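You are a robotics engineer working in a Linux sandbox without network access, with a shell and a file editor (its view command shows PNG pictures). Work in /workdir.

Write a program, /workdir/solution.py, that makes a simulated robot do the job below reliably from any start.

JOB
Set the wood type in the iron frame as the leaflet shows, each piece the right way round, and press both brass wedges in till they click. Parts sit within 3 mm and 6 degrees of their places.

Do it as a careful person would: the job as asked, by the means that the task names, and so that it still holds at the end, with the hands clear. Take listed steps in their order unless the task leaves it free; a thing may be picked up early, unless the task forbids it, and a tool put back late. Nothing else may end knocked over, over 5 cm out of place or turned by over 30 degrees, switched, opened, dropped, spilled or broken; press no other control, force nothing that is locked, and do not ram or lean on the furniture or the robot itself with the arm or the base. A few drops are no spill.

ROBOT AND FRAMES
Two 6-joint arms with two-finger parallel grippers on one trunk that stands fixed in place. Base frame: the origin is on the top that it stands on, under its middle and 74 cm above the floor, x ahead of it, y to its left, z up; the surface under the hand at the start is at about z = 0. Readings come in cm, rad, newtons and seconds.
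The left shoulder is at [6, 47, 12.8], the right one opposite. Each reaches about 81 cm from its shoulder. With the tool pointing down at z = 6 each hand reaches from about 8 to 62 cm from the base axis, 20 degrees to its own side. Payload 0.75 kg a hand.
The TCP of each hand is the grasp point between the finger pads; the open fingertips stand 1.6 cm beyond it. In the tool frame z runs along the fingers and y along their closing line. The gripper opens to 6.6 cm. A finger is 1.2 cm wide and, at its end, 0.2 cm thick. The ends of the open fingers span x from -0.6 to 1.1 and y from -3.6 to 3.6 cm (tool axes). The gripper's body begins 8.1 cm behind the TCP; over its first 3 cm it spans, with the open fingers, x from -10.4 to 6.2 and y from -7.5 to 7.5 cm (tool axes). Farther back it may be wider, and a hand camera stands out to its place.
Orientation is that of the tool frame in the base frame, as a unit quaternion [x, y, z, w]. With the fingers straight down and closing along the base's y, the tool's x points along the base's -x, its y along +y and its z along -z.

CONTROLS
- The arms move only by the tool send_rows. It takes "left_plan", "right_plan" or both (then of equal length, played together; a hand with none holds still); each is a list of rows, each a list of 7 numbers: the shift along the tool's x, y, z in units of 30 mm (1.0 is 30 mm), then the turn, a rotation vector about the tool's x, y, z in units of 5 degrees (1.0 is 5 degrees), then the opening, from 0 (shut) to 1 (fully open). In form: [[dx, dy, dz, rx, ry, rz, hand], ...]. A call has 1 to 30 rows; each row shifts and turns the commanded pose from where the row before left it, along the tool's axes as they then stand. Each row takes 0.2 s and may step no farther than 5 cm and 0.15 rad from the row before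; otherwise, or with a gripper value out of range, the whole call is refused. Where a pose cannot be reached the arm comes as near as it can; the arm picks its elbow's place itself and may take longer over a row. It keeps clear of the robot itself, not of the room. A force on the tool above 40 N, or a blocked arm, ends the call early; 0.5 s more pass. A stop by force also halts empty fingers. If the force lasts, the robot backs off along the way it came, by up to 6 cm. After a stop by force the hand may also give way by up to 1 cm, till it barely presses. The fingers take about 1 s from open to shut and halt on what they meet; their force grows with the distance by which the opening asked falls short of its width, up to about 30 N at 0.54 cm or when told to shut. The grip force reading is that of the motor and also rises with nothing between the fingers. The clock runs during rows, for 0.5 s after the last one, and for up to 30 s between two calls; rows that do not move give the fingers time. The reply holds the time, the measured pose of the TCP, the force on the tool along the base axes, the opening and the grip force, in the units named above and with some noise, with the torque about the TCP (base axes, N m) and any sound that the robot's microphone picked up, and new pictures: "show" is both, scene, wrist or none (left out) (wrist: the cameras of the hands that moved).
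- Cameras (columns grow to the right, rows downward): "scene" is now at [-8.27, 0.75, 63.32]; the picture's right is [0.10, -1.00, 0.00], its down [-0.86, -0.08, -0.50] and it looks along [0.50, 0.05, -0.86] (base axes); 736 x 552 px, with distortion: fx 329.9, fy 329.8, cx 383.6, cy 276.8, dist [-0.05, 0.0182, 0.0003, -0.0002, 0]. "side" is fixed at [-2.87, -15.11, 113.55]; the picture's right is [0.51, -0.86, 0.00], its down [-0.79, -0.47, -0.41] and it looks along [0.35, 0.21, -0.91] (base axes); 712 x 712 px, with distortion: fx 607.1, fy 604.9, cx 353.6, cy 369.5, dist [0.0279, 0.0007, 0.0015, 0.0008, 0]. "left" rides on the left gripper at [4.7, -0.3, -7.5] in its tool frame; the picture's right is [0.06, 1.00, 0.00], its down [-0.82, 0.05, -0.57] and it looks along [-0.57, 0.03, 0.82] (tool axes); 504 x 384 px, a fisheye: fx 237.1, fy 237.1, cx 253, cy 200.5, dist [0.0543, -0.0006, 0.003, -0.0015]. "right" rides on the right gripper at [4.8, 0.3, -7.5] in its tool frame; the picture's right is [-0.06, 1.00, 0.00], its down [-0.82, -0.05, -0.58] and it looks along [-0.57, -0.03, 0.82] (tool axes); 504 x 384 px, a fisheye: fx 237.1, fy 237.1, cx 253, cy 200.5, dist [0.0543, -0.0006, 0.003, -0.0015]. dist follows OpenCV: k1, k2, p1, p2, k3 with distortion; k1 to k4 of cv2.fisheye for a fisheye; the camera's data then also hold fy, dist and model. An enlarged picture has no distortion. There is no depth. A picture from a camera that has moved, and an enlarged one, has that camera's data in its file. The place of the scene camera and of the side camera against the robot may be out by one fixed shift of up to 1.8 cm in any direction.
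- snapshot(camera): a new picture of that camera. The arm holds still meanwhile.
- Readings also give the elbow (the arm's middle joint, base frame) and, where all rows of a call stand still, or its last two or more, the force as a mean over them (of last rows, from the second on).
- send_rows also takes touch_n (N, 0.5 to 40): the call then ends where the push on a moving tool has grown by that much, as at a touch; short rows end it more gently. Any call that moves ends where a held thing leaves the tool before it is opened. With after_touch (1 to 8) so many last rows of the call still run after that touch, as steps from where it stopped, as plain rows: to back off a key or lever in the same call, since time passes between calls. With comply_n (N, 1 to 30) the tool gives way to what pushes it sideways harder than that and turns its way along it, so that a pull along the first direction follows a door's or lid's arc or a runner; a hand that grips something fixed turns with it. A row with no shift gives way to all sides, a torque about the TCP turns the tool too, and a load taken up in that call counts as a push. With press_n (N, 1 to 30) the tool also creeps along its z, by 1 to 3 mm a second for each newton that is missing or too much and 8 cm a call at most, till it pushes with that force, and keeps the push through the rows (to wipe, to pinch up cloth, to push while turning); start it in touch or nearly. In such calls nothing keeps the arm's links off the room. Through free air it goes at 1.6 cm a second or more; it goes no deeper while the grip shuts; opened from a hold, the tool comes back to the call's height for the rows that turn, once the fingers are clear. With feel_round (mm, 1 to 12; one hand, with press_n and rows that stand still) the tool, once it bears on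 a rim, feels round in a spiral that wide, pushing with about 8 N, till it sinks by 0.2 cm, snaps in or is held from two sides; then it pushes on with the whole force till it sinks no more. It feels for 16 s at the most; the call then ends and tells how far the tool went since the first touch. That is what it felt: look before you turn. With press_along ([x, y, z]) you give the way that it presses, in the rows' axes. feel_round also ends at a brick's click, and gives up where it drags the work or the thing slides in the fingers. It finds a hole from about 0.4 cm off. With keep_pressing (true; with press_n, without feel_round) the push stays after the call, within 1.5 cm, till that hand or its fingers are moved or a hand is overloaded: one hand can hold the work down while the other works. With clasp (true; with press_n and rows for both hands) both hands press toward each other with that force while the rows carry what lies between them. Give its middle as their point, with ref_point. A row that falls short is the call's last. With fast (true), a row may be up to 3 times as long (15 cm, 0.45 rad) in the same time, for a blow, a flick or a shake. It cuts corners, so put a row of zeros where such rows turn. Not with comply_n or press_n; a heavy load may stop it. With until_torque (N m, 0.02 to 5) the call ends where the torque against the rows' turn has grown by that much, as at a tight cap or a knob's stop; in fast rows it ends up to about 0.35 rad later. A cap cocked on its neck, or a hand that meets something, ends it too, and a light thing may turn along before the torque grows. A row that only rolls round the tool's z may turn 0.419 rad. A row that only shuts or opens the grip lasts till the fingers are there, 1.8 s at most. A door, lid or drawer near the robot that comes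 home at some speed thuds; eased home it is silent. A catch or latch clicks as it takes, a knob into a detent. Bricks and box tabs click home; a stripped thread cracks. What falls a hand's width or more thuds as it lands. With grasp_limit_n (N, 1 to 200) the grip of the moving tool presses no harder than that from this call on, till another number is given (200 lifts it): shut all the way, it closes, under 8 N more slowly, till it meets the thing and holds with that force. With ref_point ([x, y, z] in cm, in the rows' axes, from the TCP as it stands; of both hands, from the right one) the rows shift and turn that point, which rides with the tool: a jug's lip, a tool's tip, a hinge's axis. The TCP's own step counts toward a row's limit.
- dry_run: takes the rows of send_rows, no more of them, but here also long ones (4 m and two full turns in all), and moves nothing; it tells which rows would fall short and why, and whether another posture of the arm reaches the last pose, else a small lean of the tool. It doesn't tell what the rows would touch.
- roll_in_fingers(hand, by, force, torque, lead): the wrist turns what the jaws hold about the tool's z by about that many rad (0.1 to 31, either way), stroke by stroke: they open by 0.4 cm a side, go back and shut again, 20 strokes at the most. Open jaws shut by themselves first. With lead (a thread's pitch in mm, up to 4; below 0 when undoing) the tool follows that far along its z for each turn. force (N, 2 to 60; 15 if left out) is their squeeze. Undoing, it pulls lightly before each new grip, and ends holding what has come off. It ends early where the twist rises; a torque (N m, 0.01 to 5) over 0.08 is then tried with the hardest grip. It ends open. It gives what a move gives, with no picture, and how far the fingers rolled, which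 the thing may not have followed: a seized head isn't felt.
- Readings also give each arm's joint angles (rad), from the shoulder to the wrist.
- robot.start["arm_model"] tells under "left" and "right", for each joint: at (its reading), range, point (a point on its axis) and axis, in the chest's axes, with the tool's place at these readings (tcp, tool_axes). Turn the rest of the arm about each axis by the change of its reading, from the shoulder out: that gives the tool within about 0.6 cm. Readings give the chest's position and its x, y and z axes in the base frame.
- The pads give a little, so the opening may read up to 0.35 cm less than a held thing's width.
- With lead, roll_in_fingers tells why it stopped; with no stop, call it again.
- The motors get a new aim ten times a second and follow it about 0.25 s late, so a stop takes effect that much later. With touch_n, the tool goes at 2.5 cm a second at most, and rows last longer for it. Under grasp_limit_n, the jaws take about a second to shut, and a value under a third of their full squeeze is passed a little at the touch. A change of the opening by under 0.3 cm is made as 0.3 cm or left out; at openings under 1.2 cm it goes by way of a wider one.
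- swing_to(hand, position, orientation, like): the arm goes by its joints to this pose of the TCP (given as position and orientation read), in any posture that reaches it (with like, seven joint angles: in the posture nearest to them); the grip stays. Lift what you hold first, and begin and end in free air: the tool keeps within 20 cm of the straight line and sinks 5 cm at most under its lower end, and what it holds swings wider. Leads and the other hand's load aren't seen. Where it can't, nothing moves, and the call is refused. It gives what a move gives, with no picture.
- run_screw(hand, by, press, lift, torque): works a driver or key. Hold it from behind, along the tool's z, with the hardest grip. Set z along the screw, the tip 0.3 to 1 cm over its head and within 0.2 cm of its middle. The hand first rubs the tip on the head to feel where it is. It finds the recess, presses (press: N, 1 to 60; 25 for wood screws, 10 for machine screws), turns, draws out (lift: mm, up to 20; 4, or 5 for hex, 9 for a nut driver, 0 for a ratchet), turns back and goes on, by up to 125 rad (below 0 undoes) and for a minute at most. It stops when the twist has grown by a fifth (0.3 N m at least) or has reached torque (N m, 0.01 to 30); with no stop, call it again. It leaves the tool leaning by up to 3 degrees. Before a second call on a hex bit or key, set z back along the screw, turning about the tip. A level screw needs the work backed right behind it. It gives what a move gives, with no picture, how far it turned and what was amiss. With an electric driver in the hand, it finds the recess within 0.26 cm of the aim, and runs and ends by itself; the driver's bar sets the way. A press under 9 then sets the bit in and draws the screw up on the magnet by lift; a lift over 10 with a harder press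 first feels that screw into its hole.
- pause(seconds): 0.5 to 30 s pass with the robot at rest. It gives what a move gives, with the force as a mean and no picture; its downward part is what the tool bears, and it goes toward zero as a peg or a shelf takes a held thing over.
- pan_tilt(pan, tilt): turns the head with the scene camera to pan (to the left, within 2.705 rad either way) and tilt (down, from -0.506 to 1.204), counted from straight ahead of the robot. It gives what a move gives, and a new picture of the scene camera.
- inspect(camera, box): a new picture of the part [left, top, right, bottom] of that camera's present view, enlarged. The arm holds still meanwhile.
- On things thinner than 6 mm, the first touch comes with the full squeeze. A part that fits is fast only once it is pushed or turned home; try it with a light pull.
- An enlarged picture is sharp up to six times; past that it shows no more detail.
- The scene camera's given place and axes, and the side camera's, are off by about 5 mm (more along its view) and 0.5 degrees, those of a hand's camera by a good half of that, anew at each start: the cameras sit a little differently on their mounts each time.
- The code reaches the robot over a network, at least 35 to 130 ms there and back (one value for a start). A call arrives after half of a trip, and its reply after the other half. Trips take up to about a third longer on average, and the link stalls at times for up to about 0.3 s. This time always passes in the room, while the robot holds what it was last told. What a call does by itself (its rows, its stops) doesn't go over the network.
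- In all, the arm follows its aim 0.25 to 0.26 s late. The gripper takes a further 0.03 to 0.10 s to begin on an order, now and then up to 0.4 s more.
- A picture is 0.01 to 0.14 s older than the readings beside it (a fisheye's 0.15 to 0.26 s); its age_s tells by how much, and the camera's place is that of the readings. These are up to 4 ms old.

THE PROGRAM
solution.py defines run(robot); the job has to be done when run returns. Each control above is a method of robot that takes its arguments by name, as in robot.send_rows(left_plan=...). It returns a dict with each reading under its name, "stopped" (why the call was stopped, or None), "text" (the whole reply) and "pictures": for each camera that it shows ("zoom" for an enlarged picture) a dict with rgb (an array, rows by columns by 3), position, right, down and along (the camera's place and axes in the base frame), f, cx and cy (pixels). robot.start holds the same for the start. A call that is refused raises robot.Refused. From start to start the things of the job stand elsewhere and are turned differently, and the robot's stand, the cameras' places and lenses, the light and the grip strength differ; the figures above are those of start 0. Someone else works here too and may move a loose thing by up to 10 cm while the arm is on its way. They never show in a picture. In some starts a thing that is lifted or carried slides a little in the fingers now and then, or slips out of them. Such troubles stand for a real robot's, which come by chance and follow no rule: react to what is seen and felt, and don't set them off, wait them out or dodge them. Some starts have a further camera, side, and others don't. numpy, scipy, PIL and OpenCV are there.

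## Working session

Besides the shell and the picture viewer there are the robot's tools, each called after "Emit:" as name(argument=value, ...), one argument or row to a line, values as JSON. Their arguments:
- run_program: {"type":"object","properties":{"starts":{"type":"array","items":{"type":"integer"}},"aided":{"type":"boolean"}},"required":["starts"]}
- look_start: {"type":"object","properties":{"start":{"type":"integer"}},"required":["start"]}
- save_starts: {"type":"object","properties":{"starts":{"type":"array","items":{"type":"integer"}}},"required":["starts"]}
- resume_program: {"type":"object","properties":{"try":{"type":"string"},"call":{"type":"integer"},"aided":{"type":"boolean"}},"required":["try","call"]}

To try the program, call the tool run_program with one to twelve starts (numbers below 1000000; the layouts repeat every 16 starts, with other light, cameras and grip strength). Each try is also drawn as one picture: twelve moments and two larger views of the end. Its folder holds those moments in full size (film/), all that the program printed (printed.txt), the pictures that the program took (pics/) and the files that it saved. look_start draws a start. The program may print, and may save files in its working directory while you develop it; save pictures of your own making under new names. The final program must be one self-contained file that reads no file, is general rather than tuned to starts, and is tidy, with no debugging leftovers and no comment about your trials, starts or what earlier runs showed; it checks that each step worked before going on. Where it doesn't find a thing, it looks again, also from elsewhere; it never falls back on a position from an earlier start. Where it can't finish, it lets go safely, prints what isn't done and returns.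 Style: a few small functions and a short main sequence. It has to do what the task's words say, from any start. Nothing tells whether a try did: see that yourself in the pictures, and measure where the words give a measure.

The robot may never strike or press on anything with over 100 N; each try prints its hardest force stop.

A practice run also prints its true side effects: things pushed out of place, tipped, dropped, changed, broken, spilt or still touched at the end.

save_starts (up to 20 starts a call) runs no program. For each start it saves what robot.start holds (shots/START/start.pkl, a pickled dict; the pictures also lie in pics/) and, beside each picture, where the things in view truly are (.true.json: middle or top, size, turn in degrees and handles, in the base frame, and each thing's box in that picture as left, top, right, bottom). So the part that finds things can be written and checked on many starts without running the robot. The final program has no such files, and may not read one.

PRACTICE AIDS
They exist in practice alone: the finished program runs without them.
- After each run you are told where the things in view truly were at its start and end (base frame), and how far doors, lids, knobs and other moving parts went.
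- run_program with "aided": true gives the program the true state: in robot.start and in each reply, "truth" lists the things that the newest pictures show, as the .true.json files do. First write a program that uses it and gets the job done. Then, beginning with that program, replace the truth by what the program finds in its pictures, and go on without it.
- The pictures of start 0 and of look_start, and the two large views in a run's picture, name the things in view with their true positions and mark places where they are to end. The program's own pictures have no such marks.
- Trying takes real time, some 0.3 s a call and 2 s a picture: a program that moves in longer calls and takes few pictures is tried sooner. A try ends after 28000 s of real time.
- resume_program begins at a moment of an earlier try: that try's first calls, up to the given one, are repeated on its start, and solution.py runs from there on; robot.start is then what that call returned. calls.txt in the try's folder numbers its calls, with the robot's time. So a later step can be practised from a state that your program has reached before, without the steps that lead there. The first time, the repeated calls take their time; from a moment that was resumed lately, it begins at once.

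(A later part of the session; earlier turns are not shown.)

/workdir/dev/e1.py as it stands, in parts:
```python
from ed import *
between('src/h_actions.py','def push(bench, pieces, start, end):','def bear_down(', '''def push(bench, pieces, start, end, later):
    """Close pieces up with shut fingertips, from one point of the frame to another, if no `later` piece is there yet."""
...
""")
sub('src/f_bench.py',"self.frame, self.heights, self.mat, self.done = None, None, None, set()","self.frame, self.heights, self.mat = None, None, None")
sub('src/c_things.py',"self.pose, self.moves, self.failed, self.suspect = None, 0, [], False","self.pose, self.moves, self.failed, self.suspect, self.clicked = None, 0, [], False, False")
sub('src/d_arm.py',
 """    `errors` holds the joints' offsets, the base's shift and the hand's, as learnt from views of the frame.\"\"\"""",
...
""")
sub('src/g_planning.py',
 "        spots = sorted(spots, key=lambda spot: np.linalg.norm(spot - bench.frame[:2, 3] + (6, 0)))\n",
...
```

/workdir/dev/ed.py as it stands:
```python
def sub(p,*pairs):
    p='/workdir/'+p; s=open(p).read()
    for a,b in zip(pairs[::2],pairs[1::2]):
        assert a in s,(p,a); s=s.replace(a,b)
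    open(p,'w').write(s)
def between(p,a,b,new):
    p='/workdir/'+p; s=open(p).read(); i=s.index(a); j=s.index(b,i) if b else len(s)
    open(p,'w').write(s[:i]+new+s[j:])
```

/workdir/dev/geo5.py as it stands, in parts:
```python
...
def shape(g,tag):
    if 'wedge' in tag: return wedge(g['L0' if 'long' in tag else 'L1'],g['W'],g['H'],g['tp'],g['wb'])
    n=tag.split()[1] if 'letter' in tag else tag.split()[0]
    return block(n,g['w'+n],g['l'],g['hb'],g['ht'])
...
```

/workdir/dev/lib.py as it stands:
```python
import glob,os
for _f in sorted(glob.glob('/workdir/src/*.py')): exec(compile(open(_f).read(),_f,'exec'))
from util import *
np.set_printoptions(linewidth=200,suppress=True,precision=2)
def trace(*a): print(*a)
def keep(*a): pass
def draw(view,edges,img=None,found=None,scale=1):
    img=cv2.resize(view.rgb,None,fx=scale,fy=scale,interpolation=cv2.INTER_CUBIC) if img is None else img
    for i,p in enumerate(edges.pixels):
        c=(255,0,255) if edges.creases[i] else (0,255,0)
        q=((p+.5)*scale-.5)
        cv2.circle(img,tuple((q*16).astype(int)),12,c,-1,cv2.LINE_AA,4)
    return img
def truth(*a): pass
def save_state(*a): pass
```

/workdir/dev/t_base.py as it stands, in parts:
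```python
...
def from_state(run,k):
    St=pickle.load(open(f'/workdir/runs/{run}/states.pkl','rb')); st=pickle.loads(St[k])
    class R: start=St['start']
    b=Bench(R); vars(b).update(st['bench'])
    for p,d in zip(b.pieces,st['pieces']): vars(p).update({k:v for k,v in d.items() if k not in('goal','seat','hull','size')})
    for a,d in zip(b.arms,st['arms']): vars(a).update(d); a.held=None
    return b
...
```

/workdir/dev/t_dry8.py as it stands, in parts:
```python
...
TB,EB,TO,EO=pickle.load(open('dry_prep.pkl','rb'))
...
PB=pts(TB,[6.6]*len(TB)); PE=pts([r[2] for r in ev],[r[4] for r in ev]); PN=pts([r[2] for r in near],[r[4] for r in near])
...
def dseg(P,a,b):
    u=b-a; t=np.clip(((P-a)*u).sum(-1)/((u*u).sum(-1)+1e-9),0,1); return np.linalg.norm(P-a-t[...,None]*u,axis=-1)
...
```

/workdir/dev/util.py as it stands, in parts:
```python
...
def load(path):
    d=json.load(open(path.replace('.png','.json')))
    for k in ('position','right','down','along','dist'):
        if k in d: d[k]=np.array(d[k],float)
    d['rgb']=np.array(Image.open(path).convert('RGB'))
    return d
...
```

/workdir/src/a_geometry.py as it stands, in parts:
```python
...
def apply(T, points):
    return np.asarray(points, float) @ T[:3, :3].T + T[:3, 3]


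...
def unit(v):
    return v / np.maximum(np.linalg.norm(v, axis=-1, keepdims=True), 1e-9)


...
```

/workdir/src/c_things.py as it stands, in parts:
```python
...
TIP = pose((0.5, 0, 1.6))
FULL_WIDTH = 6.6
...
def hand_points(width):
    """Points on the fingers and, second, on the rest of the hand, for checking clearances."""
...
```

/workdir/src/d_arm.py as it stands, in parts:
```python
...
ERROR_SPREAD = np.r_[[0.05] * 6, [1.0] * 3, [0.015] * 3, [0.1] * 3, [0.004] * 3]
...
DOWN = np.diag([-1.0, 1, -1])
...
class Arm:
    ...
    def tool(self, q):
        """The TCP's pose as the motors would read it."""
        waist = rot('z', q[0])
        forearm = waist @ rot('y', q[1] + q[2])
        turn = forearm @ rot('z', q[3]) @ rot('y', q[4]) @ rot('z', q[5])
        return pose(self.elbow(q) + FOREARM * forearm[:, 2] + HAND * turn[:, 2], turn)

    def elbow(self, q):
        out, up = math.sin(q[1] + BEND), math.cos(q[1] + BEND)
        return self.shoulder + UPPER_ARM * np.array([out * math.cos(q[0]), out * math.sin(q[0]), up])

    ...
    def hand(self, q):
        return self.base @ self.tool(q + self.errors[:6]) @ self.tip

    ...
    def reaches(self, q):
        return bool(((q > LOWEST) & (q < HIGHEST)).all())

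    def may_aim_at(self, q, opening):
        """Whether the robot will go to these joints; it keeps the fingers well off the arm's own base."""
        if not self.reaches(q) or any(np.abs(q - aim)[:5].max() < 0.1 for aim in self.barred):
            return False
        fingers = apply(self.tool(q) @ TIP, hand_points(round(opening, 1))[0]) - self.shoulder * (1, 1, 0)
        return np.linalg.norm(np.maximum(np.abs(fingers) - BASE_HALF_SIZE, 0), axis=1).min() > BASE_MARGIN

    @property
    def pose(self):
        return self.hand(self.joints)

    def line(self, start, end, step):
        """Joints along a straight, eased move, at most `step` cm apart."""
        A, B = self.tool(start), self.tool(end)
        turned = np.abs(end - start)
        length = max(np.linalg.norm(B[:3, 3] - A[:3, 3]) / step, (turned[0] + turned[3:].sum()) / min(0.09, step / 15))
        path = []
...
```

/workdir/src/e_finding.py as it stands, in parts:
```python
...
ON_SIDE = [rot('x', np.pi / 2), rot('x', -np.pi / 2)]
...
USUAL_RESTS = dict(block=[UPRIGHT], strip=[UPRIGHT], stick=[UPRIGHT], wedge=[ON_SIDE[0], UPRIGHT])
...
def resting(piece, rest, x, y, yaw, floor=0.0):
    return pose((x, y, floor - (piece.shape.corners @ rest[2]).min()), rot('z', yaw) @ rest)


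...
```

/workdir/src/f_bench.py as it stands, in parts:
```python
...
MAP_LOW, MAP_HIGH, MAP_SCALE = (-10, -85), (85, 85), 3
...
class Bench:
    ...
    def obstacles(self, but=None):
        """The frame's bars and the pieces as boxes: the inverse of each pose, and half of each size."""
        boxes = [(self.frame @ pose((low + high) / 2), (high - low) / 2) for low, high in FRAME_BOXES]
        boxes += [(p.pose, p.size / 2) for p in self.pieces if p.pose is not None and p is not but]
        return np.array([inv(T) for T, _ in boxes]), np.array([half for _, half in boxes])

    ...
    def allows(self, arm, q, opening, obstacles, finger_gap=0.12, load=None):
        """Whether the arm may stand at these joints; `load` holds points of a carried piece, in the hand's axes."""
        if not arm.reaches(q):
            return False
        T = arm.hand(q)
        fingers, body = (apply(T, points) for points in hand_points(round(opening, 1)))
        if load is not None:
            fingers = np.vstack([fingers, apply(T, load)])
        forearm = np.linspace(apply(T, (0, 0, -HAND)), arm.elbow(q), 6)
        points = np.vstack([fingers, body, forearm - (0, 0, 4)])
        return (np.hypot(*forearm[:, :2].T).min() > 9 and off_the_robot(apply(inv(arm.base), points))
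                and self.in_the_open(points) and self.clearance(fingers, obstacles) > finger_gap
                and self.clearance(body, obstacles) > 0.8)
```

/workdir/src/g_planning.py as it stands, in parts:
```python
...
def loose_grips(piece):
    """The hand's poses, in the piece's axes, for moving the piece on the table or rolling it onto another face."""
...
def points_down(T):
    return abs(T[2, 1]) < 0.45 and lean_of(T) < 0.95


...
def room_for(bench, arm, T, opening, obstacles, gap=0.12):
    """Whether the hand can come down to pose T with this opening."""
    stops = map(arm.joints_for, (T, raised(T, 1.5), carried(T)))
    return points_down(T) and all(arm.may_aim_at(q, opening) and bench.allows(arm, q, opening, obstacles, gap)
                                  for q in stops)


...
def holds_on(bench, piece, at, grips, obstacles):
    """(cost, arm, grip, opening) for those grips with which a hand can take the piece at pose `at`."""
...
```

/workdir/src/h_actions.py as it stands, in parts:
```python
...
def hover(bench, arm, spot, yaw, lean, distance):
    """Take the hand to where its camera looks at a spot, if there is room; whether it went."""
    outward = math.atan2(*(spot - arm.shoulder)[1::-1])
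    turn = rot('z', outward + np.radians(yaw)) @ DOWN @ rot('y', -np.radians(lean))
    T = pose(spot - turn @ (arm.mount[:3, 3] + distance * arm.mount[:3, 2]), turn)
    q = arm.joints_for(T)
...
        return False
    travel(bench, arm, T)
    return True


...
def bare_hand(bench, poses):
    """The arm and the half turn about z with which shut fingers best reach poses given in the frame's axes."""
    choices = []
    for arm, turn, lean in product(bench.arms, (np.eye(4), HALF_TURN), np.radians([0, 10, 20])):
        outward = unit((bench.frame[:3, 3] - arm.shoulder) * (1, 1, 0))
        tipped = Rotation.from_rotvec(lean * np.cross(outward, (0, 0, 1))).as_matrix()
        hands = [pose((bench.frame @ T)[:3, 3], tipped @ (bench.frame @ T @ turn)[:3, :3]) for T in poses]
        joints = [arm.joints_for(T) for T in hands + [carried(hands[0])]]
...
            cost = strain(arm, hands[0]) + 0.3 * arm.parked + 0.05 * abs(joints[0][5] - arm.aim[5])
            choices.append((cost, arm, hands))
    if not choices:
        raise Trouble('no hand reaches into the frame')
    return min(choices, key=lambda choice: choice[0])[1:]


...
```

```bash
cd /workdir/dev && export OMP_NUM_THREADS=1 && cat > t_dry9.py <<'E'
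exec(open('t_dry8.py').read().split('def hull')[0])
EE,EN=np.array([r[3] for r in ev]),np.array([r[3] for r in near])
def cyl(P,x0,R,h):
    d=np.stack([np.hypot(P[...,0]-x0,P[...,1])-R,P[...,2]-h],-1); return np.linalg.norm(np.maximum(d,0),axis=-1)+np.minimum(d.max(-1),0)
f0=hand_points(6.6)[0]
def partsA(p,P,E):
    x0,R,h,m,k,mb,u=p
    return np.array([(cyl(P[0],x0,R,h)-m+k*f0[:,2]).min(1),cyl(P[1],x0,R,h).min(1)-mb,dseg(np.concatenate(P,1),S,E[:,None]).min(1)-u])
def partsB(p,P,E):
    x0,R,h,u=p; A=np.concatenate(P,1)
    return np.array([cyl(A,x0,R,h).min(1),dseg(A,S,E[:,None]).min(1)-u])
def partsC(p,P,E):
    x0,R,h,u,k=p; A=np.concatenate(P,1)
    return np.array([np.maximum(np.hypot(A[...,0]-x0,A[...,1])-R-k*A[...,2],A[...,2]-h).min(1),dseg(A,S,E[:,None]).min(1)-u])
for parts,p in ((partsA,[0,10,8,.3,.1,.5,4]),(partsB,[0,11,9,4]),(partsC,[0,10,9,4,.1])):
    r=least_squares(lambda p:np.r_[parts(p,PB,EB).min(0),parts(p,PE,EE).min(0),np.minimum(0,parts(p,PN,EN).min(0))],p,loss='soft_l1',f_scale=.5,max_nfev=40)
    e=parts(r.x,PB,EB); print(r.cost,r.x,np.percentile(e.min(0),[0,5,25,50,75,95,100]),np.bincount(e.argmin(0)),'\nevents',parts(r.x,PE,EE).min(0),'\nfine',np.sort(parts(r.x,PN,EN).min(0))[[0,5,10,20,40,80,160]])
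E
python t_dry9.py
```

```text
59.150161911430914 [ 0.5  18.   16.03 -7.37  0.02 -7.84  4.64] [-1.56 -0.74 -0.31 -0.01  0.32  0.78  1.41] [561  43 127] 
events [ 1.29  1.29 -0.1  -0.12 -0.2   0.34  0.37  0.23 -0.12  0.42  0.12 -0.19  0.26] 
fine [-0.08  0.37  0.46  0.54  0.66  0.84  1.21]
63.073189276764914 [ 0.46 10.74  8.72  4.63] [-1.75 -0.83 -0.32  0.    0.29  0.78  1.42] [608 123] 
events [ 0.83  0.84 -0.08 -0.1  -0.16  0.28  0.31  0.17 -0.22  0.36  0.06 -0.25  0.2 ] 
fine [-0.17  0.35  0.39  0.51  0.62  0.78  1.14]
56.67032091849378 [0.58 8.89 8.58 4.65 0.23] [-1.57 -0.73 -0.31 -0.    0.29  0.79  1.42] [604 127] 
events [ 0.71  0.73 -0.2  -0.24 -0.02  0.43  0.46  0.31 -0.13  0.5   0.2  -0.26  0.34] 
fine [-0.05  0.25  0.4   0.51  0.57  0.69  0.96]
```

```bash
cd /workdir/dev && export OMP_NUM_THREADS=1 && python - <<'E'
from ed import *
between('src/d_arm.py','    def may_aim_at(','    @property\n    def pose','''    def clears_itself(self, q, opening):
        """Whether the hand, as the motors would read it, keeps as far off the base and the upper arm as it must."""
        points = apply(self.tool(q) @ TIP, np.vstack(hand_points(round(opening, 1)))) - self.shoulder
        upper_arm = unit(self.elbow(q) - self.shoulder)
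        off_arm = np.linalg.norm(points - np.maximum(points @ upper_arm, 0)[:, None] * upper_arm, axis=1)
        in_base = (np.hypot(points[:, 0] - 0.5, points[:, 1]) < BASE_RADIUS) & (points[:, 2] < -BASE_BELOW_SHOULDER)
        return off_arm.min() > UPPER_ARM_RADIUS and not in_base.any()

    def may_aim_at(self, q):
        return self.reaches(q) and all(np.abs(q - aim)[:5].max() > 0.1 for aim in self.barred)

''')
sub('src/d_arm.py','BASE_HALF_SIZE, BASE_MARGIN = (3.2, 2.75, 4.1), 7.9','BASE_RADIUS, BASE_BELOW_SHOULDER, UPPER_ARM_RADIUS = 11.0, 3.8, 4.9')
sub('src/g_planning.py','''    return points_down(T) and all(arm.may_aim_at(q, opening) and bench.allows(arm, q, opening, obstacles, gap)
                                  for q in stops)
''','''    return points_down(T) and all(arm.may_aim_at(q) and bench.allows(arm, q, opening, obstacles, gap) for q in stops)
''')
sub('src/h_actions.py','arm.may_aim_at(q, FULL_WIDTH)','arm.may_aim_at(q)','arm.may_aim_at(q, 0)','arm.may_aim_at(q)')
sub('src/f_bench.py','''        if not arm.reaches(q):
            return False
        T = arm.hand(q)''','''        if not (arm.reaches(q) and arm.clears_itself(q, opening)):
            return False
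        T = arm.hand(q)''')
E
cat > t_cover.py <<'E'
from t_base import *
rng=np.random.default_rng(0)
runs=['043_start252','043_start253','043_start248','043_start255']
Bs=[]
for run in runs:
    St=pickle.load(open(f'/workdir/runs/{run}/states.pkl','rb')); b=from_state(run,sorted(k for k in St if k!='start')[2])
    for p in b.pieces: p.pose=None
    Bs.append(b)
def cover(kinds=('long wedge','short wedge','A block','heart block'),radii=(12,13,14,15,16,18),N=24):
  for name in kinds:
    out=[]
    for r in radii:
        ok=n=0; rng=np.random.default_rng(int(r*10))
        while n<N:
            b=Bs[n%4]; p=next(p for p in b.pieces if p.name==name); s=rng.choice([-1,1]); th=rng.uniform(-1.2,1.6)
            T=resting(p,USUAL_RESTS[p.kind][0],6+r*math.cos(th),s*(47-r*math.sin(th)),rng.uniform(0,2*np.pi))
            c=apply(T,p.shape.corners)
            if np.hypot(c[:,0]-6,np.abs(c[:,1])-47).min()<10.6 :
                if r<12.5 and rng.random()<0.02: break
                continue
            n+=1; ok+=any(True for _ in holds_on(b,p,T,loose_grips(p),b.obstacles(but=p)))
        out.append('%d:%d/%d'%(r,ok,n))
    print(name,*out,flush=True)
if __name__=='__main__': cover()
E
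time python t_cover.py
```

```text
long wedge 12:4/17 13:12/24 14:20/24 15:24/24 16:23/24 18:22/24
short wedge 12:0/5 13:13/24 14:20/24 15:24/24 16:23/24 18:22/24
A block 12:2/2 13:11/24 14:20/24 15:24/24 16:23/24 18:22/24
heart block 12:1/5 13:14/24 14:20/24 15:24/24 16:23/24 18:22/24
real	0m6.466s
user	0m6.342s
sys	0m0.112s
```

```bash
cd /workdir/dev && export OMP_NUM_THREADS=1 && cat > t_cover2.py <<'E'
from t_cover import *
import cv2
b=Bs[0]; p=next(p for p in b.pieces if p.name=='long wedge'); ob=b.obstacles(but=p)
print(b.mat)
for b in Bs[:2]:
  p=next(p for p in b.pieces if p.name=='long wedge'); ob=b.obstacles(but=p)
  for s in (1,-1):
    print('side',s,'errors',b.arms[s<0].errors[:9])
    for y in range(70,26,-2):
        row=''
        for x in range(2,32,2):
            if np.hypot(x-6,y-47)<12: row+='  #'; continue
            k=sum(any(True for _ in holds_on(b,p,resting(p,ON_SIDE[0],x,s*y,yaw),loose_grips(p),ob)) for yaw in np.radians([0,45,90,135,180,225,270,315]))
            c=np.clip((np.array([x,s*y])-MAP_LOW)*MAP_SCALE,0,None).astype(int)
            row+=' %s%s'%('.' if k==8 else k,'h' if b.heights[c[1],c[0]]>0 else ' ')
        print('%3d'%(s*y),row)
  break
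E
time python t_cover2.py
```

```text
(array([-10., -70.]), array([71.33, 67.  ]))
side 1 errors [ 0.    0.    0.   -0.02  0.01 -0.01  0.36 -1.13 -0.07]
 70  0  0h 0h 0h 0h 0h 0h 0h 0h 0h 0h 0h 0h 0h 0h
 68  0  0h 0h 0h 0h 0h 0h 0h 0h 0h 0h 0h 0h 0h 0h
 66  4  0  0  0  0  4  4  4  4  4  4  4  4  4  4 
 64  .  6  6  6  4  4  .  .  .  .  .  .  .  .  . 
 62  2  2  0  0  0  0  6  .  .  .  .  .  .  .  . 
 60  0  0  0h 0h 0h 0  4  6  .  .  .  .  .  .  . 
 58   #  #  #  #  # 0  4  .  .  .  .  .  .  .  . 
 56   #  #  #  #  #  # 2  .  .  .  .  .  .  .  . 
 54   #  #  #  #  #  #  # 4  .  .  .  .  .  .  . 
 52   #  #  #  #  #  #  #  # .  .  .  .  .  .  . 
 50   #  #  #  #  #  #  #  # 0  .  .  .  .  .  . 
 48   #  #  #  #  #  #  #  # 0  .  .  .  .  .  . 
 46   #  #  #  #  #  #  #  # 0  .  .  .  .  .  . 
 44   #  #  #  #  #  #  #  # 0  .  .  .  .  .  . 
 42   #  #  #  #  #  #  #  # 0  .  .  .  .  .  . 
 40   #  #  #  #  #  #  # 0  .  .  .  .  .  .  . 
 38   #  #  #  #  #  # 0  4  .  .  .  .  .  .  . 
 36   #  #  #  #  # 0  4  .  .  .  .  .  .  .  . 
 34  4  4  4  4  4  .  .  .  .  .  .  .  .  .  . 
 32  .  .  .  .  .  .  .  .  .  .  .  .  .  .  . 
 30  .  .  .  .  .  .  .  .  .  .  .  .  .  .  . 
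 28  .  .  .  .  .  .  .  .  .  .  .  .  .  .  . 
side -1 errors [ 0.    0.   -0.01 -0.04  0.06 -0.03  0.4  -1.16  0.11]
-70  0  0  0  0  0  0  0  0  0  0  0  0  0  0  0 
-68  0  0  0  0  0  0  2  2  2  2  6  6  6  6  6 
-66  0  0  0  0  0  0  0  4  4  .  .  .  .  .  . 
-64  0  0  0h 0h 0h 0  0  0  .  .  .  .  .  .  . 
-62  0  0  0h 0h 0h 0  2  6  .  .  .  .  .  .  . 
-60  0  0h 0h 0h 0h 0h 0  4  6  .  .  .  .  .  . 
-58   #  #  #  #  # 0h 0h 4  4  .  .  .  .  .  . 
-56   #  #  #  #  #  # 0h 0  .  .  .  .  .  .  . 
-54   #  #  #  #  #  #  # 0  .  .  .  .  .  .  . 
-52   #  #  #  #  #  #  #  # 6  .  .  .  .  .  . 
-50   #  #  #  #  #  #  #  # 4  .  .  .  .  .  . 
-48   #  #  #  #  #  #  #  # 4  .  .  .  .  .  . 
-46   #  #  #  #  #  #  #  # 4  .  .  .  .  .  . 
-44   #  #  #  #  #  #  #  # .  .  .  .  .  .  . 
-42   #  #  #  #  #  #  #  # .  .  .  .  .  .  . 
-40   #  #  #  #  #  #  # 6  .  .  .  .  .  .  . 
-38   #  #  #  #  #  # .  .  .  .  .  .  .  .  . 
-36   #  #  #  #  # .  .  .  .  .  .  .  .  .  . 
-34  .  .  .  .  .  .  .  .  .  .  .  .  .  .  . 
-32  .  .  .  .  .  .  .  .  .  .  .  .  .  .  . 
-30  .  .  .  .  .  .  .  .  .  .  .  .  .  .  . 
-28  .  .  .  .  .  .  .  .  .  .  .  .  .  .  . 
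real	0m49.228s
user	0m49.116s
sys	0m0.091s
```

```bash
cd /workdir/dev && export OMP_NUM_THREADS=1 && python t_dry5.py >/dev/null && cat > t_dry10.py <<'E'
exec(open('t_dry8.py').read().split('def hull')[0])
EE,EN=np.array([r[3] for r in ev]),np.array([r[3] for r in near])
def cyl(P,x0,R,h): return np.maximum(np.hypot(P[...,0]-x0,P[...,1])-R,P[...,2]-h)
def sd(P,E,R=11,h=9,u=4.9):
    A=np.concatenate(P,1); return np.array([cyl(P[0],.5,R,h).min(1),cyl(P[1],.5,R,h).min(1),dseg(A,S,E[:,None]).min(1)-u])
for r,v,b in zip(ev,sd(PE,EE).T,PE[1]): print(r[0],r[1],v,r[5],b[cyl(b,.5,11,9).argmin()],hand_points(6.6)[1][cyl(b,.5,11,9).argmin()])
e=sd(PB,EB); print('boundary',np.percentile(e.min(0),[5,50,75,90,95,100]),'by part',[np.percentile(e.min(0)[e.argmin(0)==k],[50,90,100]) for k in range(3)])
print('fine',np.sort(sd(PN,EN).min(0))[[0,5,10,20,40,80,160]])
k=np.argsort(-e.min(0))[:12]
for i in k: print(e[:,i],TB[i][:3,3],'lean-in %.0f'%np.degrees(np.arcsin(-TB[i][:3,2]@unit(TB[i][:3,3]*(1,1,0)))),'x-out %.2f'%(TB[i][:3,0]@unit(TB[i][:3,3]*(1,1,0))))
E
python t_dry10.py
```

```text
019_start14 516 [1.1  0.54 6.59] [-0.92 -0.17  2.62  0.66  0.97  0.82] [ 7.75 -8.98  8.06] [-4.3 -7.5 -9.7]
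019_start14 517 [1.1  0.56 6.59] [-0.92 -0.17  2.62  0.66  0.97  0.82] [ 7.75 -9.    8.06] [-4.3 -7.5 -9.7]
021_start29 421 [-0.36  3.08  2.86] [ 1.22 -0.49  2.66 -0.04  1.02 -1.55] [ 8.65 11.49 11.96] [ 3.3  1.4 -8.3]
021_start29 437 [-0.38  2.83  2.88] [ 1.16 -0.49  2.67 -0.03  1.02  1.53] [ 2.23 13.72 11.81] [ 3.3 -1.4 -8.3]
040_start13 809 [-0.44  3.15  2.9 ] [ 1.16 -0.51  2.66 -0.04  1.04  1.51] [ 2.41 13.53 12.15] [ 3.3 -1.4 -8.3]
040_start13 842 [0.   7.83 3.63] [ 1.13 -0.56  2.53 -0.07  1.47  0.02] [ 1.24 17.97 16.83] [-4.3  7.5 -9.7]
040_start13 876 [0.03 7.87 3.72] [ 1.13 -0.56  2.53 -0.08  1.47  0.02] [ 1.39 18.04 16.87] [-4.3  7.5 -9.7]
040_start13 911 [-0.11  7.77  3.56] [ 1.13 -0.56  2.53 -0.07  1.47  0.02] [ 1.11 17.97 16.77] [-4.3  7.5 -9.7]
040_start13 947 [-0.49  7.3   3.53] [ 1.16 -0.54  2.54 -0.07  1.45  0.01] [ 0.53 18.18 16.3 ] [-4.3  7.5 -9.7]
040_start13 985 [0.08 7.94 3.7 ] [ 1.13 -0.56  2.53 -0.07  1.48  0.02] [ 1.26 18.03 16.94] [-4.3  7.5 -9.7]
040_start13 1024 [-0.22  7.61  3.6 ] [ 1.14 -0.56  2.53 -0.07  1.46  0.02] [ 1.11 18.04 16.61] [-4.3  7.5 -9.7]
040_start13 1070 [-0.53  7.21  3.56] [ 1.16 -0.54  2.54 -0.07  1.44  0.01] [ 0.63 18.21 16.14] [-4.3  7.5 -9.7]
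040_start13 1108 [-0.08  7.76  3.6 ] [ 1.13 -0.56  2.53 -0.07  1.47  0.01] [ 1.15 17.98 16.76] [-4.3  7.5 -9.7]
042_start13 36 [-0.49  3.06  2.9 ] [ 1.16 -0.5   2.66 -0.04  1.04  1.51] [ 2.42 13.53 12.06] [ 3.3 -1.4 -8.3]
042_start13 70 [-0.04  7.82  3.71] [ 1.13 -0.56  2.53 -0.07  1.47  0.02] [ 1.18 18.12 16.82] [-4.3  7.5 -9.7]
042_start13 106 [-0.64  5.22  4.85] [ 1.51 -0.32  2.47 -0.29  1.46 -0.4 ] [-3.66 15.52 14.22] [-4.3  7.5 -9.7]
043_start252 396 [ 3.06 -0.28  5.44] [-0.54 -0.54  2.83  0.27  0.5  -0.56] [10.1  -4.77  7.25] [ 5.8  1.4 -8.3]
boundary [-1.12 -0.29  0.    0.33  0.47  1.15] by part [array([-0.27,  0.27,  0.88]), array([-0.67, -0.07,  0.34]), array([-0.25,  0.62,  1.15])]
fine [-0.52  0.05  0.1   0.17  0.3   0.41  0.63]
[ 1.63 10.03  1.15] [-0.81 -8.46 12.23] lean-in 1 x-out -0.93
[8.75 7.4  1.12] [ 8.06 -5.03 18.83] lean-in -11 x-out 0.17
[ 9.15 11.64  1.06] [ 8.02  2.82 19.5 ] lean-in -19 x-out 0.52
[8.11 9.28 0.97] [10.46 -0.89 18.97] lean-in -20 x-out -0.30
[ 2.46 10.07  0.9 ] [ 6.85  3.06 14.2 ] lean-in 14 x-out 0.75
[0.88 1.43 3.34] [14.88  4.35  4.34] lean-in -5 x-out -0.95
[ 6.24 12.25  0.86] [ 7.44  0.91 17.08] lean-in -18 x-out -0.84
[ 6.29 11.71  0.81] [ 8.39  1.36 17.16] lean-in -21 x-out -0.79
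[0.76 1.26 5.35] [14.54 -9.73  3.56] lean-in 0 x-out -0.75
[7.87 7.32 0.72] [ 8.35 -1.61 18.01] lean-in 2 x-out -0.04
[0.72 9.02 0.78] [ 8.39  1.36 11.32] lean-in 0 x-out -0.86
[2.37 4.7  0.72] [ 5.84  8.73 12.71] lean-in -1 x-out 0.04
```

```bash
cd /workdir && ls dev dev/versions src && cmp solution.py dev/versions/final_v2.py && echo same && diff -r src dev/versions/src_v6
```

```text
dev:
arm1.pkl
arm1.py
arm2.pkl
arm2.py
build.py
bundle.py
cases
cases.py
col.pkl
col.py
data.py
dry_prep.pkl
dry_real.pkl
dry_set.pkl
e1.py
ed.py
ev_held.py
ev_held2.py
ev_sight.py
ex.sh
fing1.py
fing2.py
geo1.py
geo2.pkl
geo2.py
geo3.py
geo4.py
geo5.py
held_set.pkl
hist.py
joints.py
judge.py
lay.py
lib.py
mk_held.py
near.py
overlay.py
probe_base.py
replay.py
resume_call.txt
show.py
slips.py
slipstats.py
t_base.py
t_body.py
t_brass.py
t_check.py
t_cover.py
t_cover2.py
t_dry.py
t_dry10.py
t_dry2.py
t_dry3.py
t_dry4.py
t_dry5.py
t_dry6.py
t_dry7.py
t_dry8.py
t_dry9.py
t_elbow.py
t_ends.py
t_exam.py
t_find.py
t_held.py
t_held2.py
t_lean.py
t_loop.py
t_moves.py
t_nm.py
t_plan.py
t_press.py
t_roll.py
t_search.py
t_self.py
t_sight.py
t_slip.py
t_survey.py
t_tmp.py
t_wedge.py
t_wedge2.py
t_wedge3.py
t_x.py
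tail_base.py
tail_p1.py
tail_p10.py
tail_p2.py
tail_p3.py
tail_p4.py
tail_p5.py
tail_p6.py
tail_p7.py
tail_p8.py
tail_p9.py
tr.sh
util.py
v_held.py
versions

dev/versions:
final_v1.py
final_v2.py
src_v1
src_v2
src_v3
src_v4
src_v5
src_v6

src:
0_head.py
a_geometry.py
b_vision.py
c_things.py
d_arm.py
e_finding.py
f_bench.py
g_planning.py
h_actions.py
same
diff -r src/d_arm.py dev/versions/src_v6/d_arm.py
8c8
< BASE_RADIUS, BASE_BELOW_SHOULDER, UPPER_ARM_RADIUS = 11.0, 3.8, 4.9
---
> BASE_HALF_SIZE, BASE_MARGIN = (3.2, 2.75, 4.1), 7.9
77,86c77,82
<     def clears_itself(self, q, opening):
<         """Whether the hand, as the motors would read it, keeps as far off the base and the upper arm as it must."""
<         points = apply(self.tool(q) @ TIP, np.vstack(hand_points(round(opening, 1)))) - self.shoulder
<         upper_arm = unit(self.elbow(q) - self.shoulder)
<         off_arm = np.linalg.norm(points - np.maximum(points @ upper_arm, 0)[:, None] * upper_arm, axis=1)
<         in_base = (np.hypot(points[:, 0] - 0.5, points[:, 1]) < BASE_RADIUS) & (points[:, 2] < -BASE_BELOW_SHOULDER)
<         return off_arm.min() > UPPER_ARM_RADIUS and not in_base.any()
< 
<     def may_aim_at(self, q):
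<         return self.reaches(q) and all(np.abs(q - aim)[:5].max() > 0.1 for aim in self.barred)
---
>     def may_aim_at(self, q, opening):
>         """Whether the robot will go to these joints; it keeps the fingers well off the arm's own base."""
>         if not self.reaches(q) or any(np.abs(q - aim)[:5].max() < 0.1 for aim in self.barred):
>             return False
>         fingers = apply(self.tool(q) @ TIP, hand_points(round(opening, 1))[0]) - self.shoulder * (1, 1, 0)
>         return np.linalg.norm(np.maximum(np.abs(fingers) - BASE_HALF_SIZE, 0), axis=1).min() > BASE_MARGIN
diff -r src/f_bench.py dev/versions/src_v6/f_bench.py
224c224
<         if not (arm.reaches(q) and arm.clears_itself(q, opening)):
---
>         if not arm.reaches(q):
diff -r src/g_planning.py dev/versions/src_v6/g_planning.py
79c79,80
<     return points_down(T) and all(arm.may_aim_at(q) and bench.allows(arm, q, opening, obstacles, gap) for q in stops)
---
>     return points_down(T) and all(arm.may_aim_at(q, opening) and bench.allows(arm, q, opening, obstacles, gap)
>                                   for q in stops)
diff -r src/h_actions.py dev/versions/src_v6/h_actions.py
104c104
<     if not (arm.may_aim_at(q) and bench.allows(arm, q, FULL_WIDTH, bench.obstacles(), finger_gap=1.5)):
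---
>     if not (arm.may_aim_at(q, FULL_WIDTH) and bench.allows(arm, q, FULL_WIDTH, bench.obstacles(), finger_gap=1.5)):
361c361
< def feel_for_wall(arm, T, forward):
---
> def feel_for_wall(bench, arm, T, forward):
402c402
<             feel_for_wall(arm, T, way * bench.frame[:3, 0])
---
>             feel_for_wall(bench, arm, T, way * bench.frame[:3, 0])
433c433
<         if all(arm.may_aim_at(q) and bench.allows(arm, q, 0, bench.obstacles(), finger_gap=-2) for q in joints):
---
>         if all(arm.may_aim_at(q, 0) and bench.allows(arm, q, 0, bench.obstacles(), finger_gap=-2) for q in joints):
```

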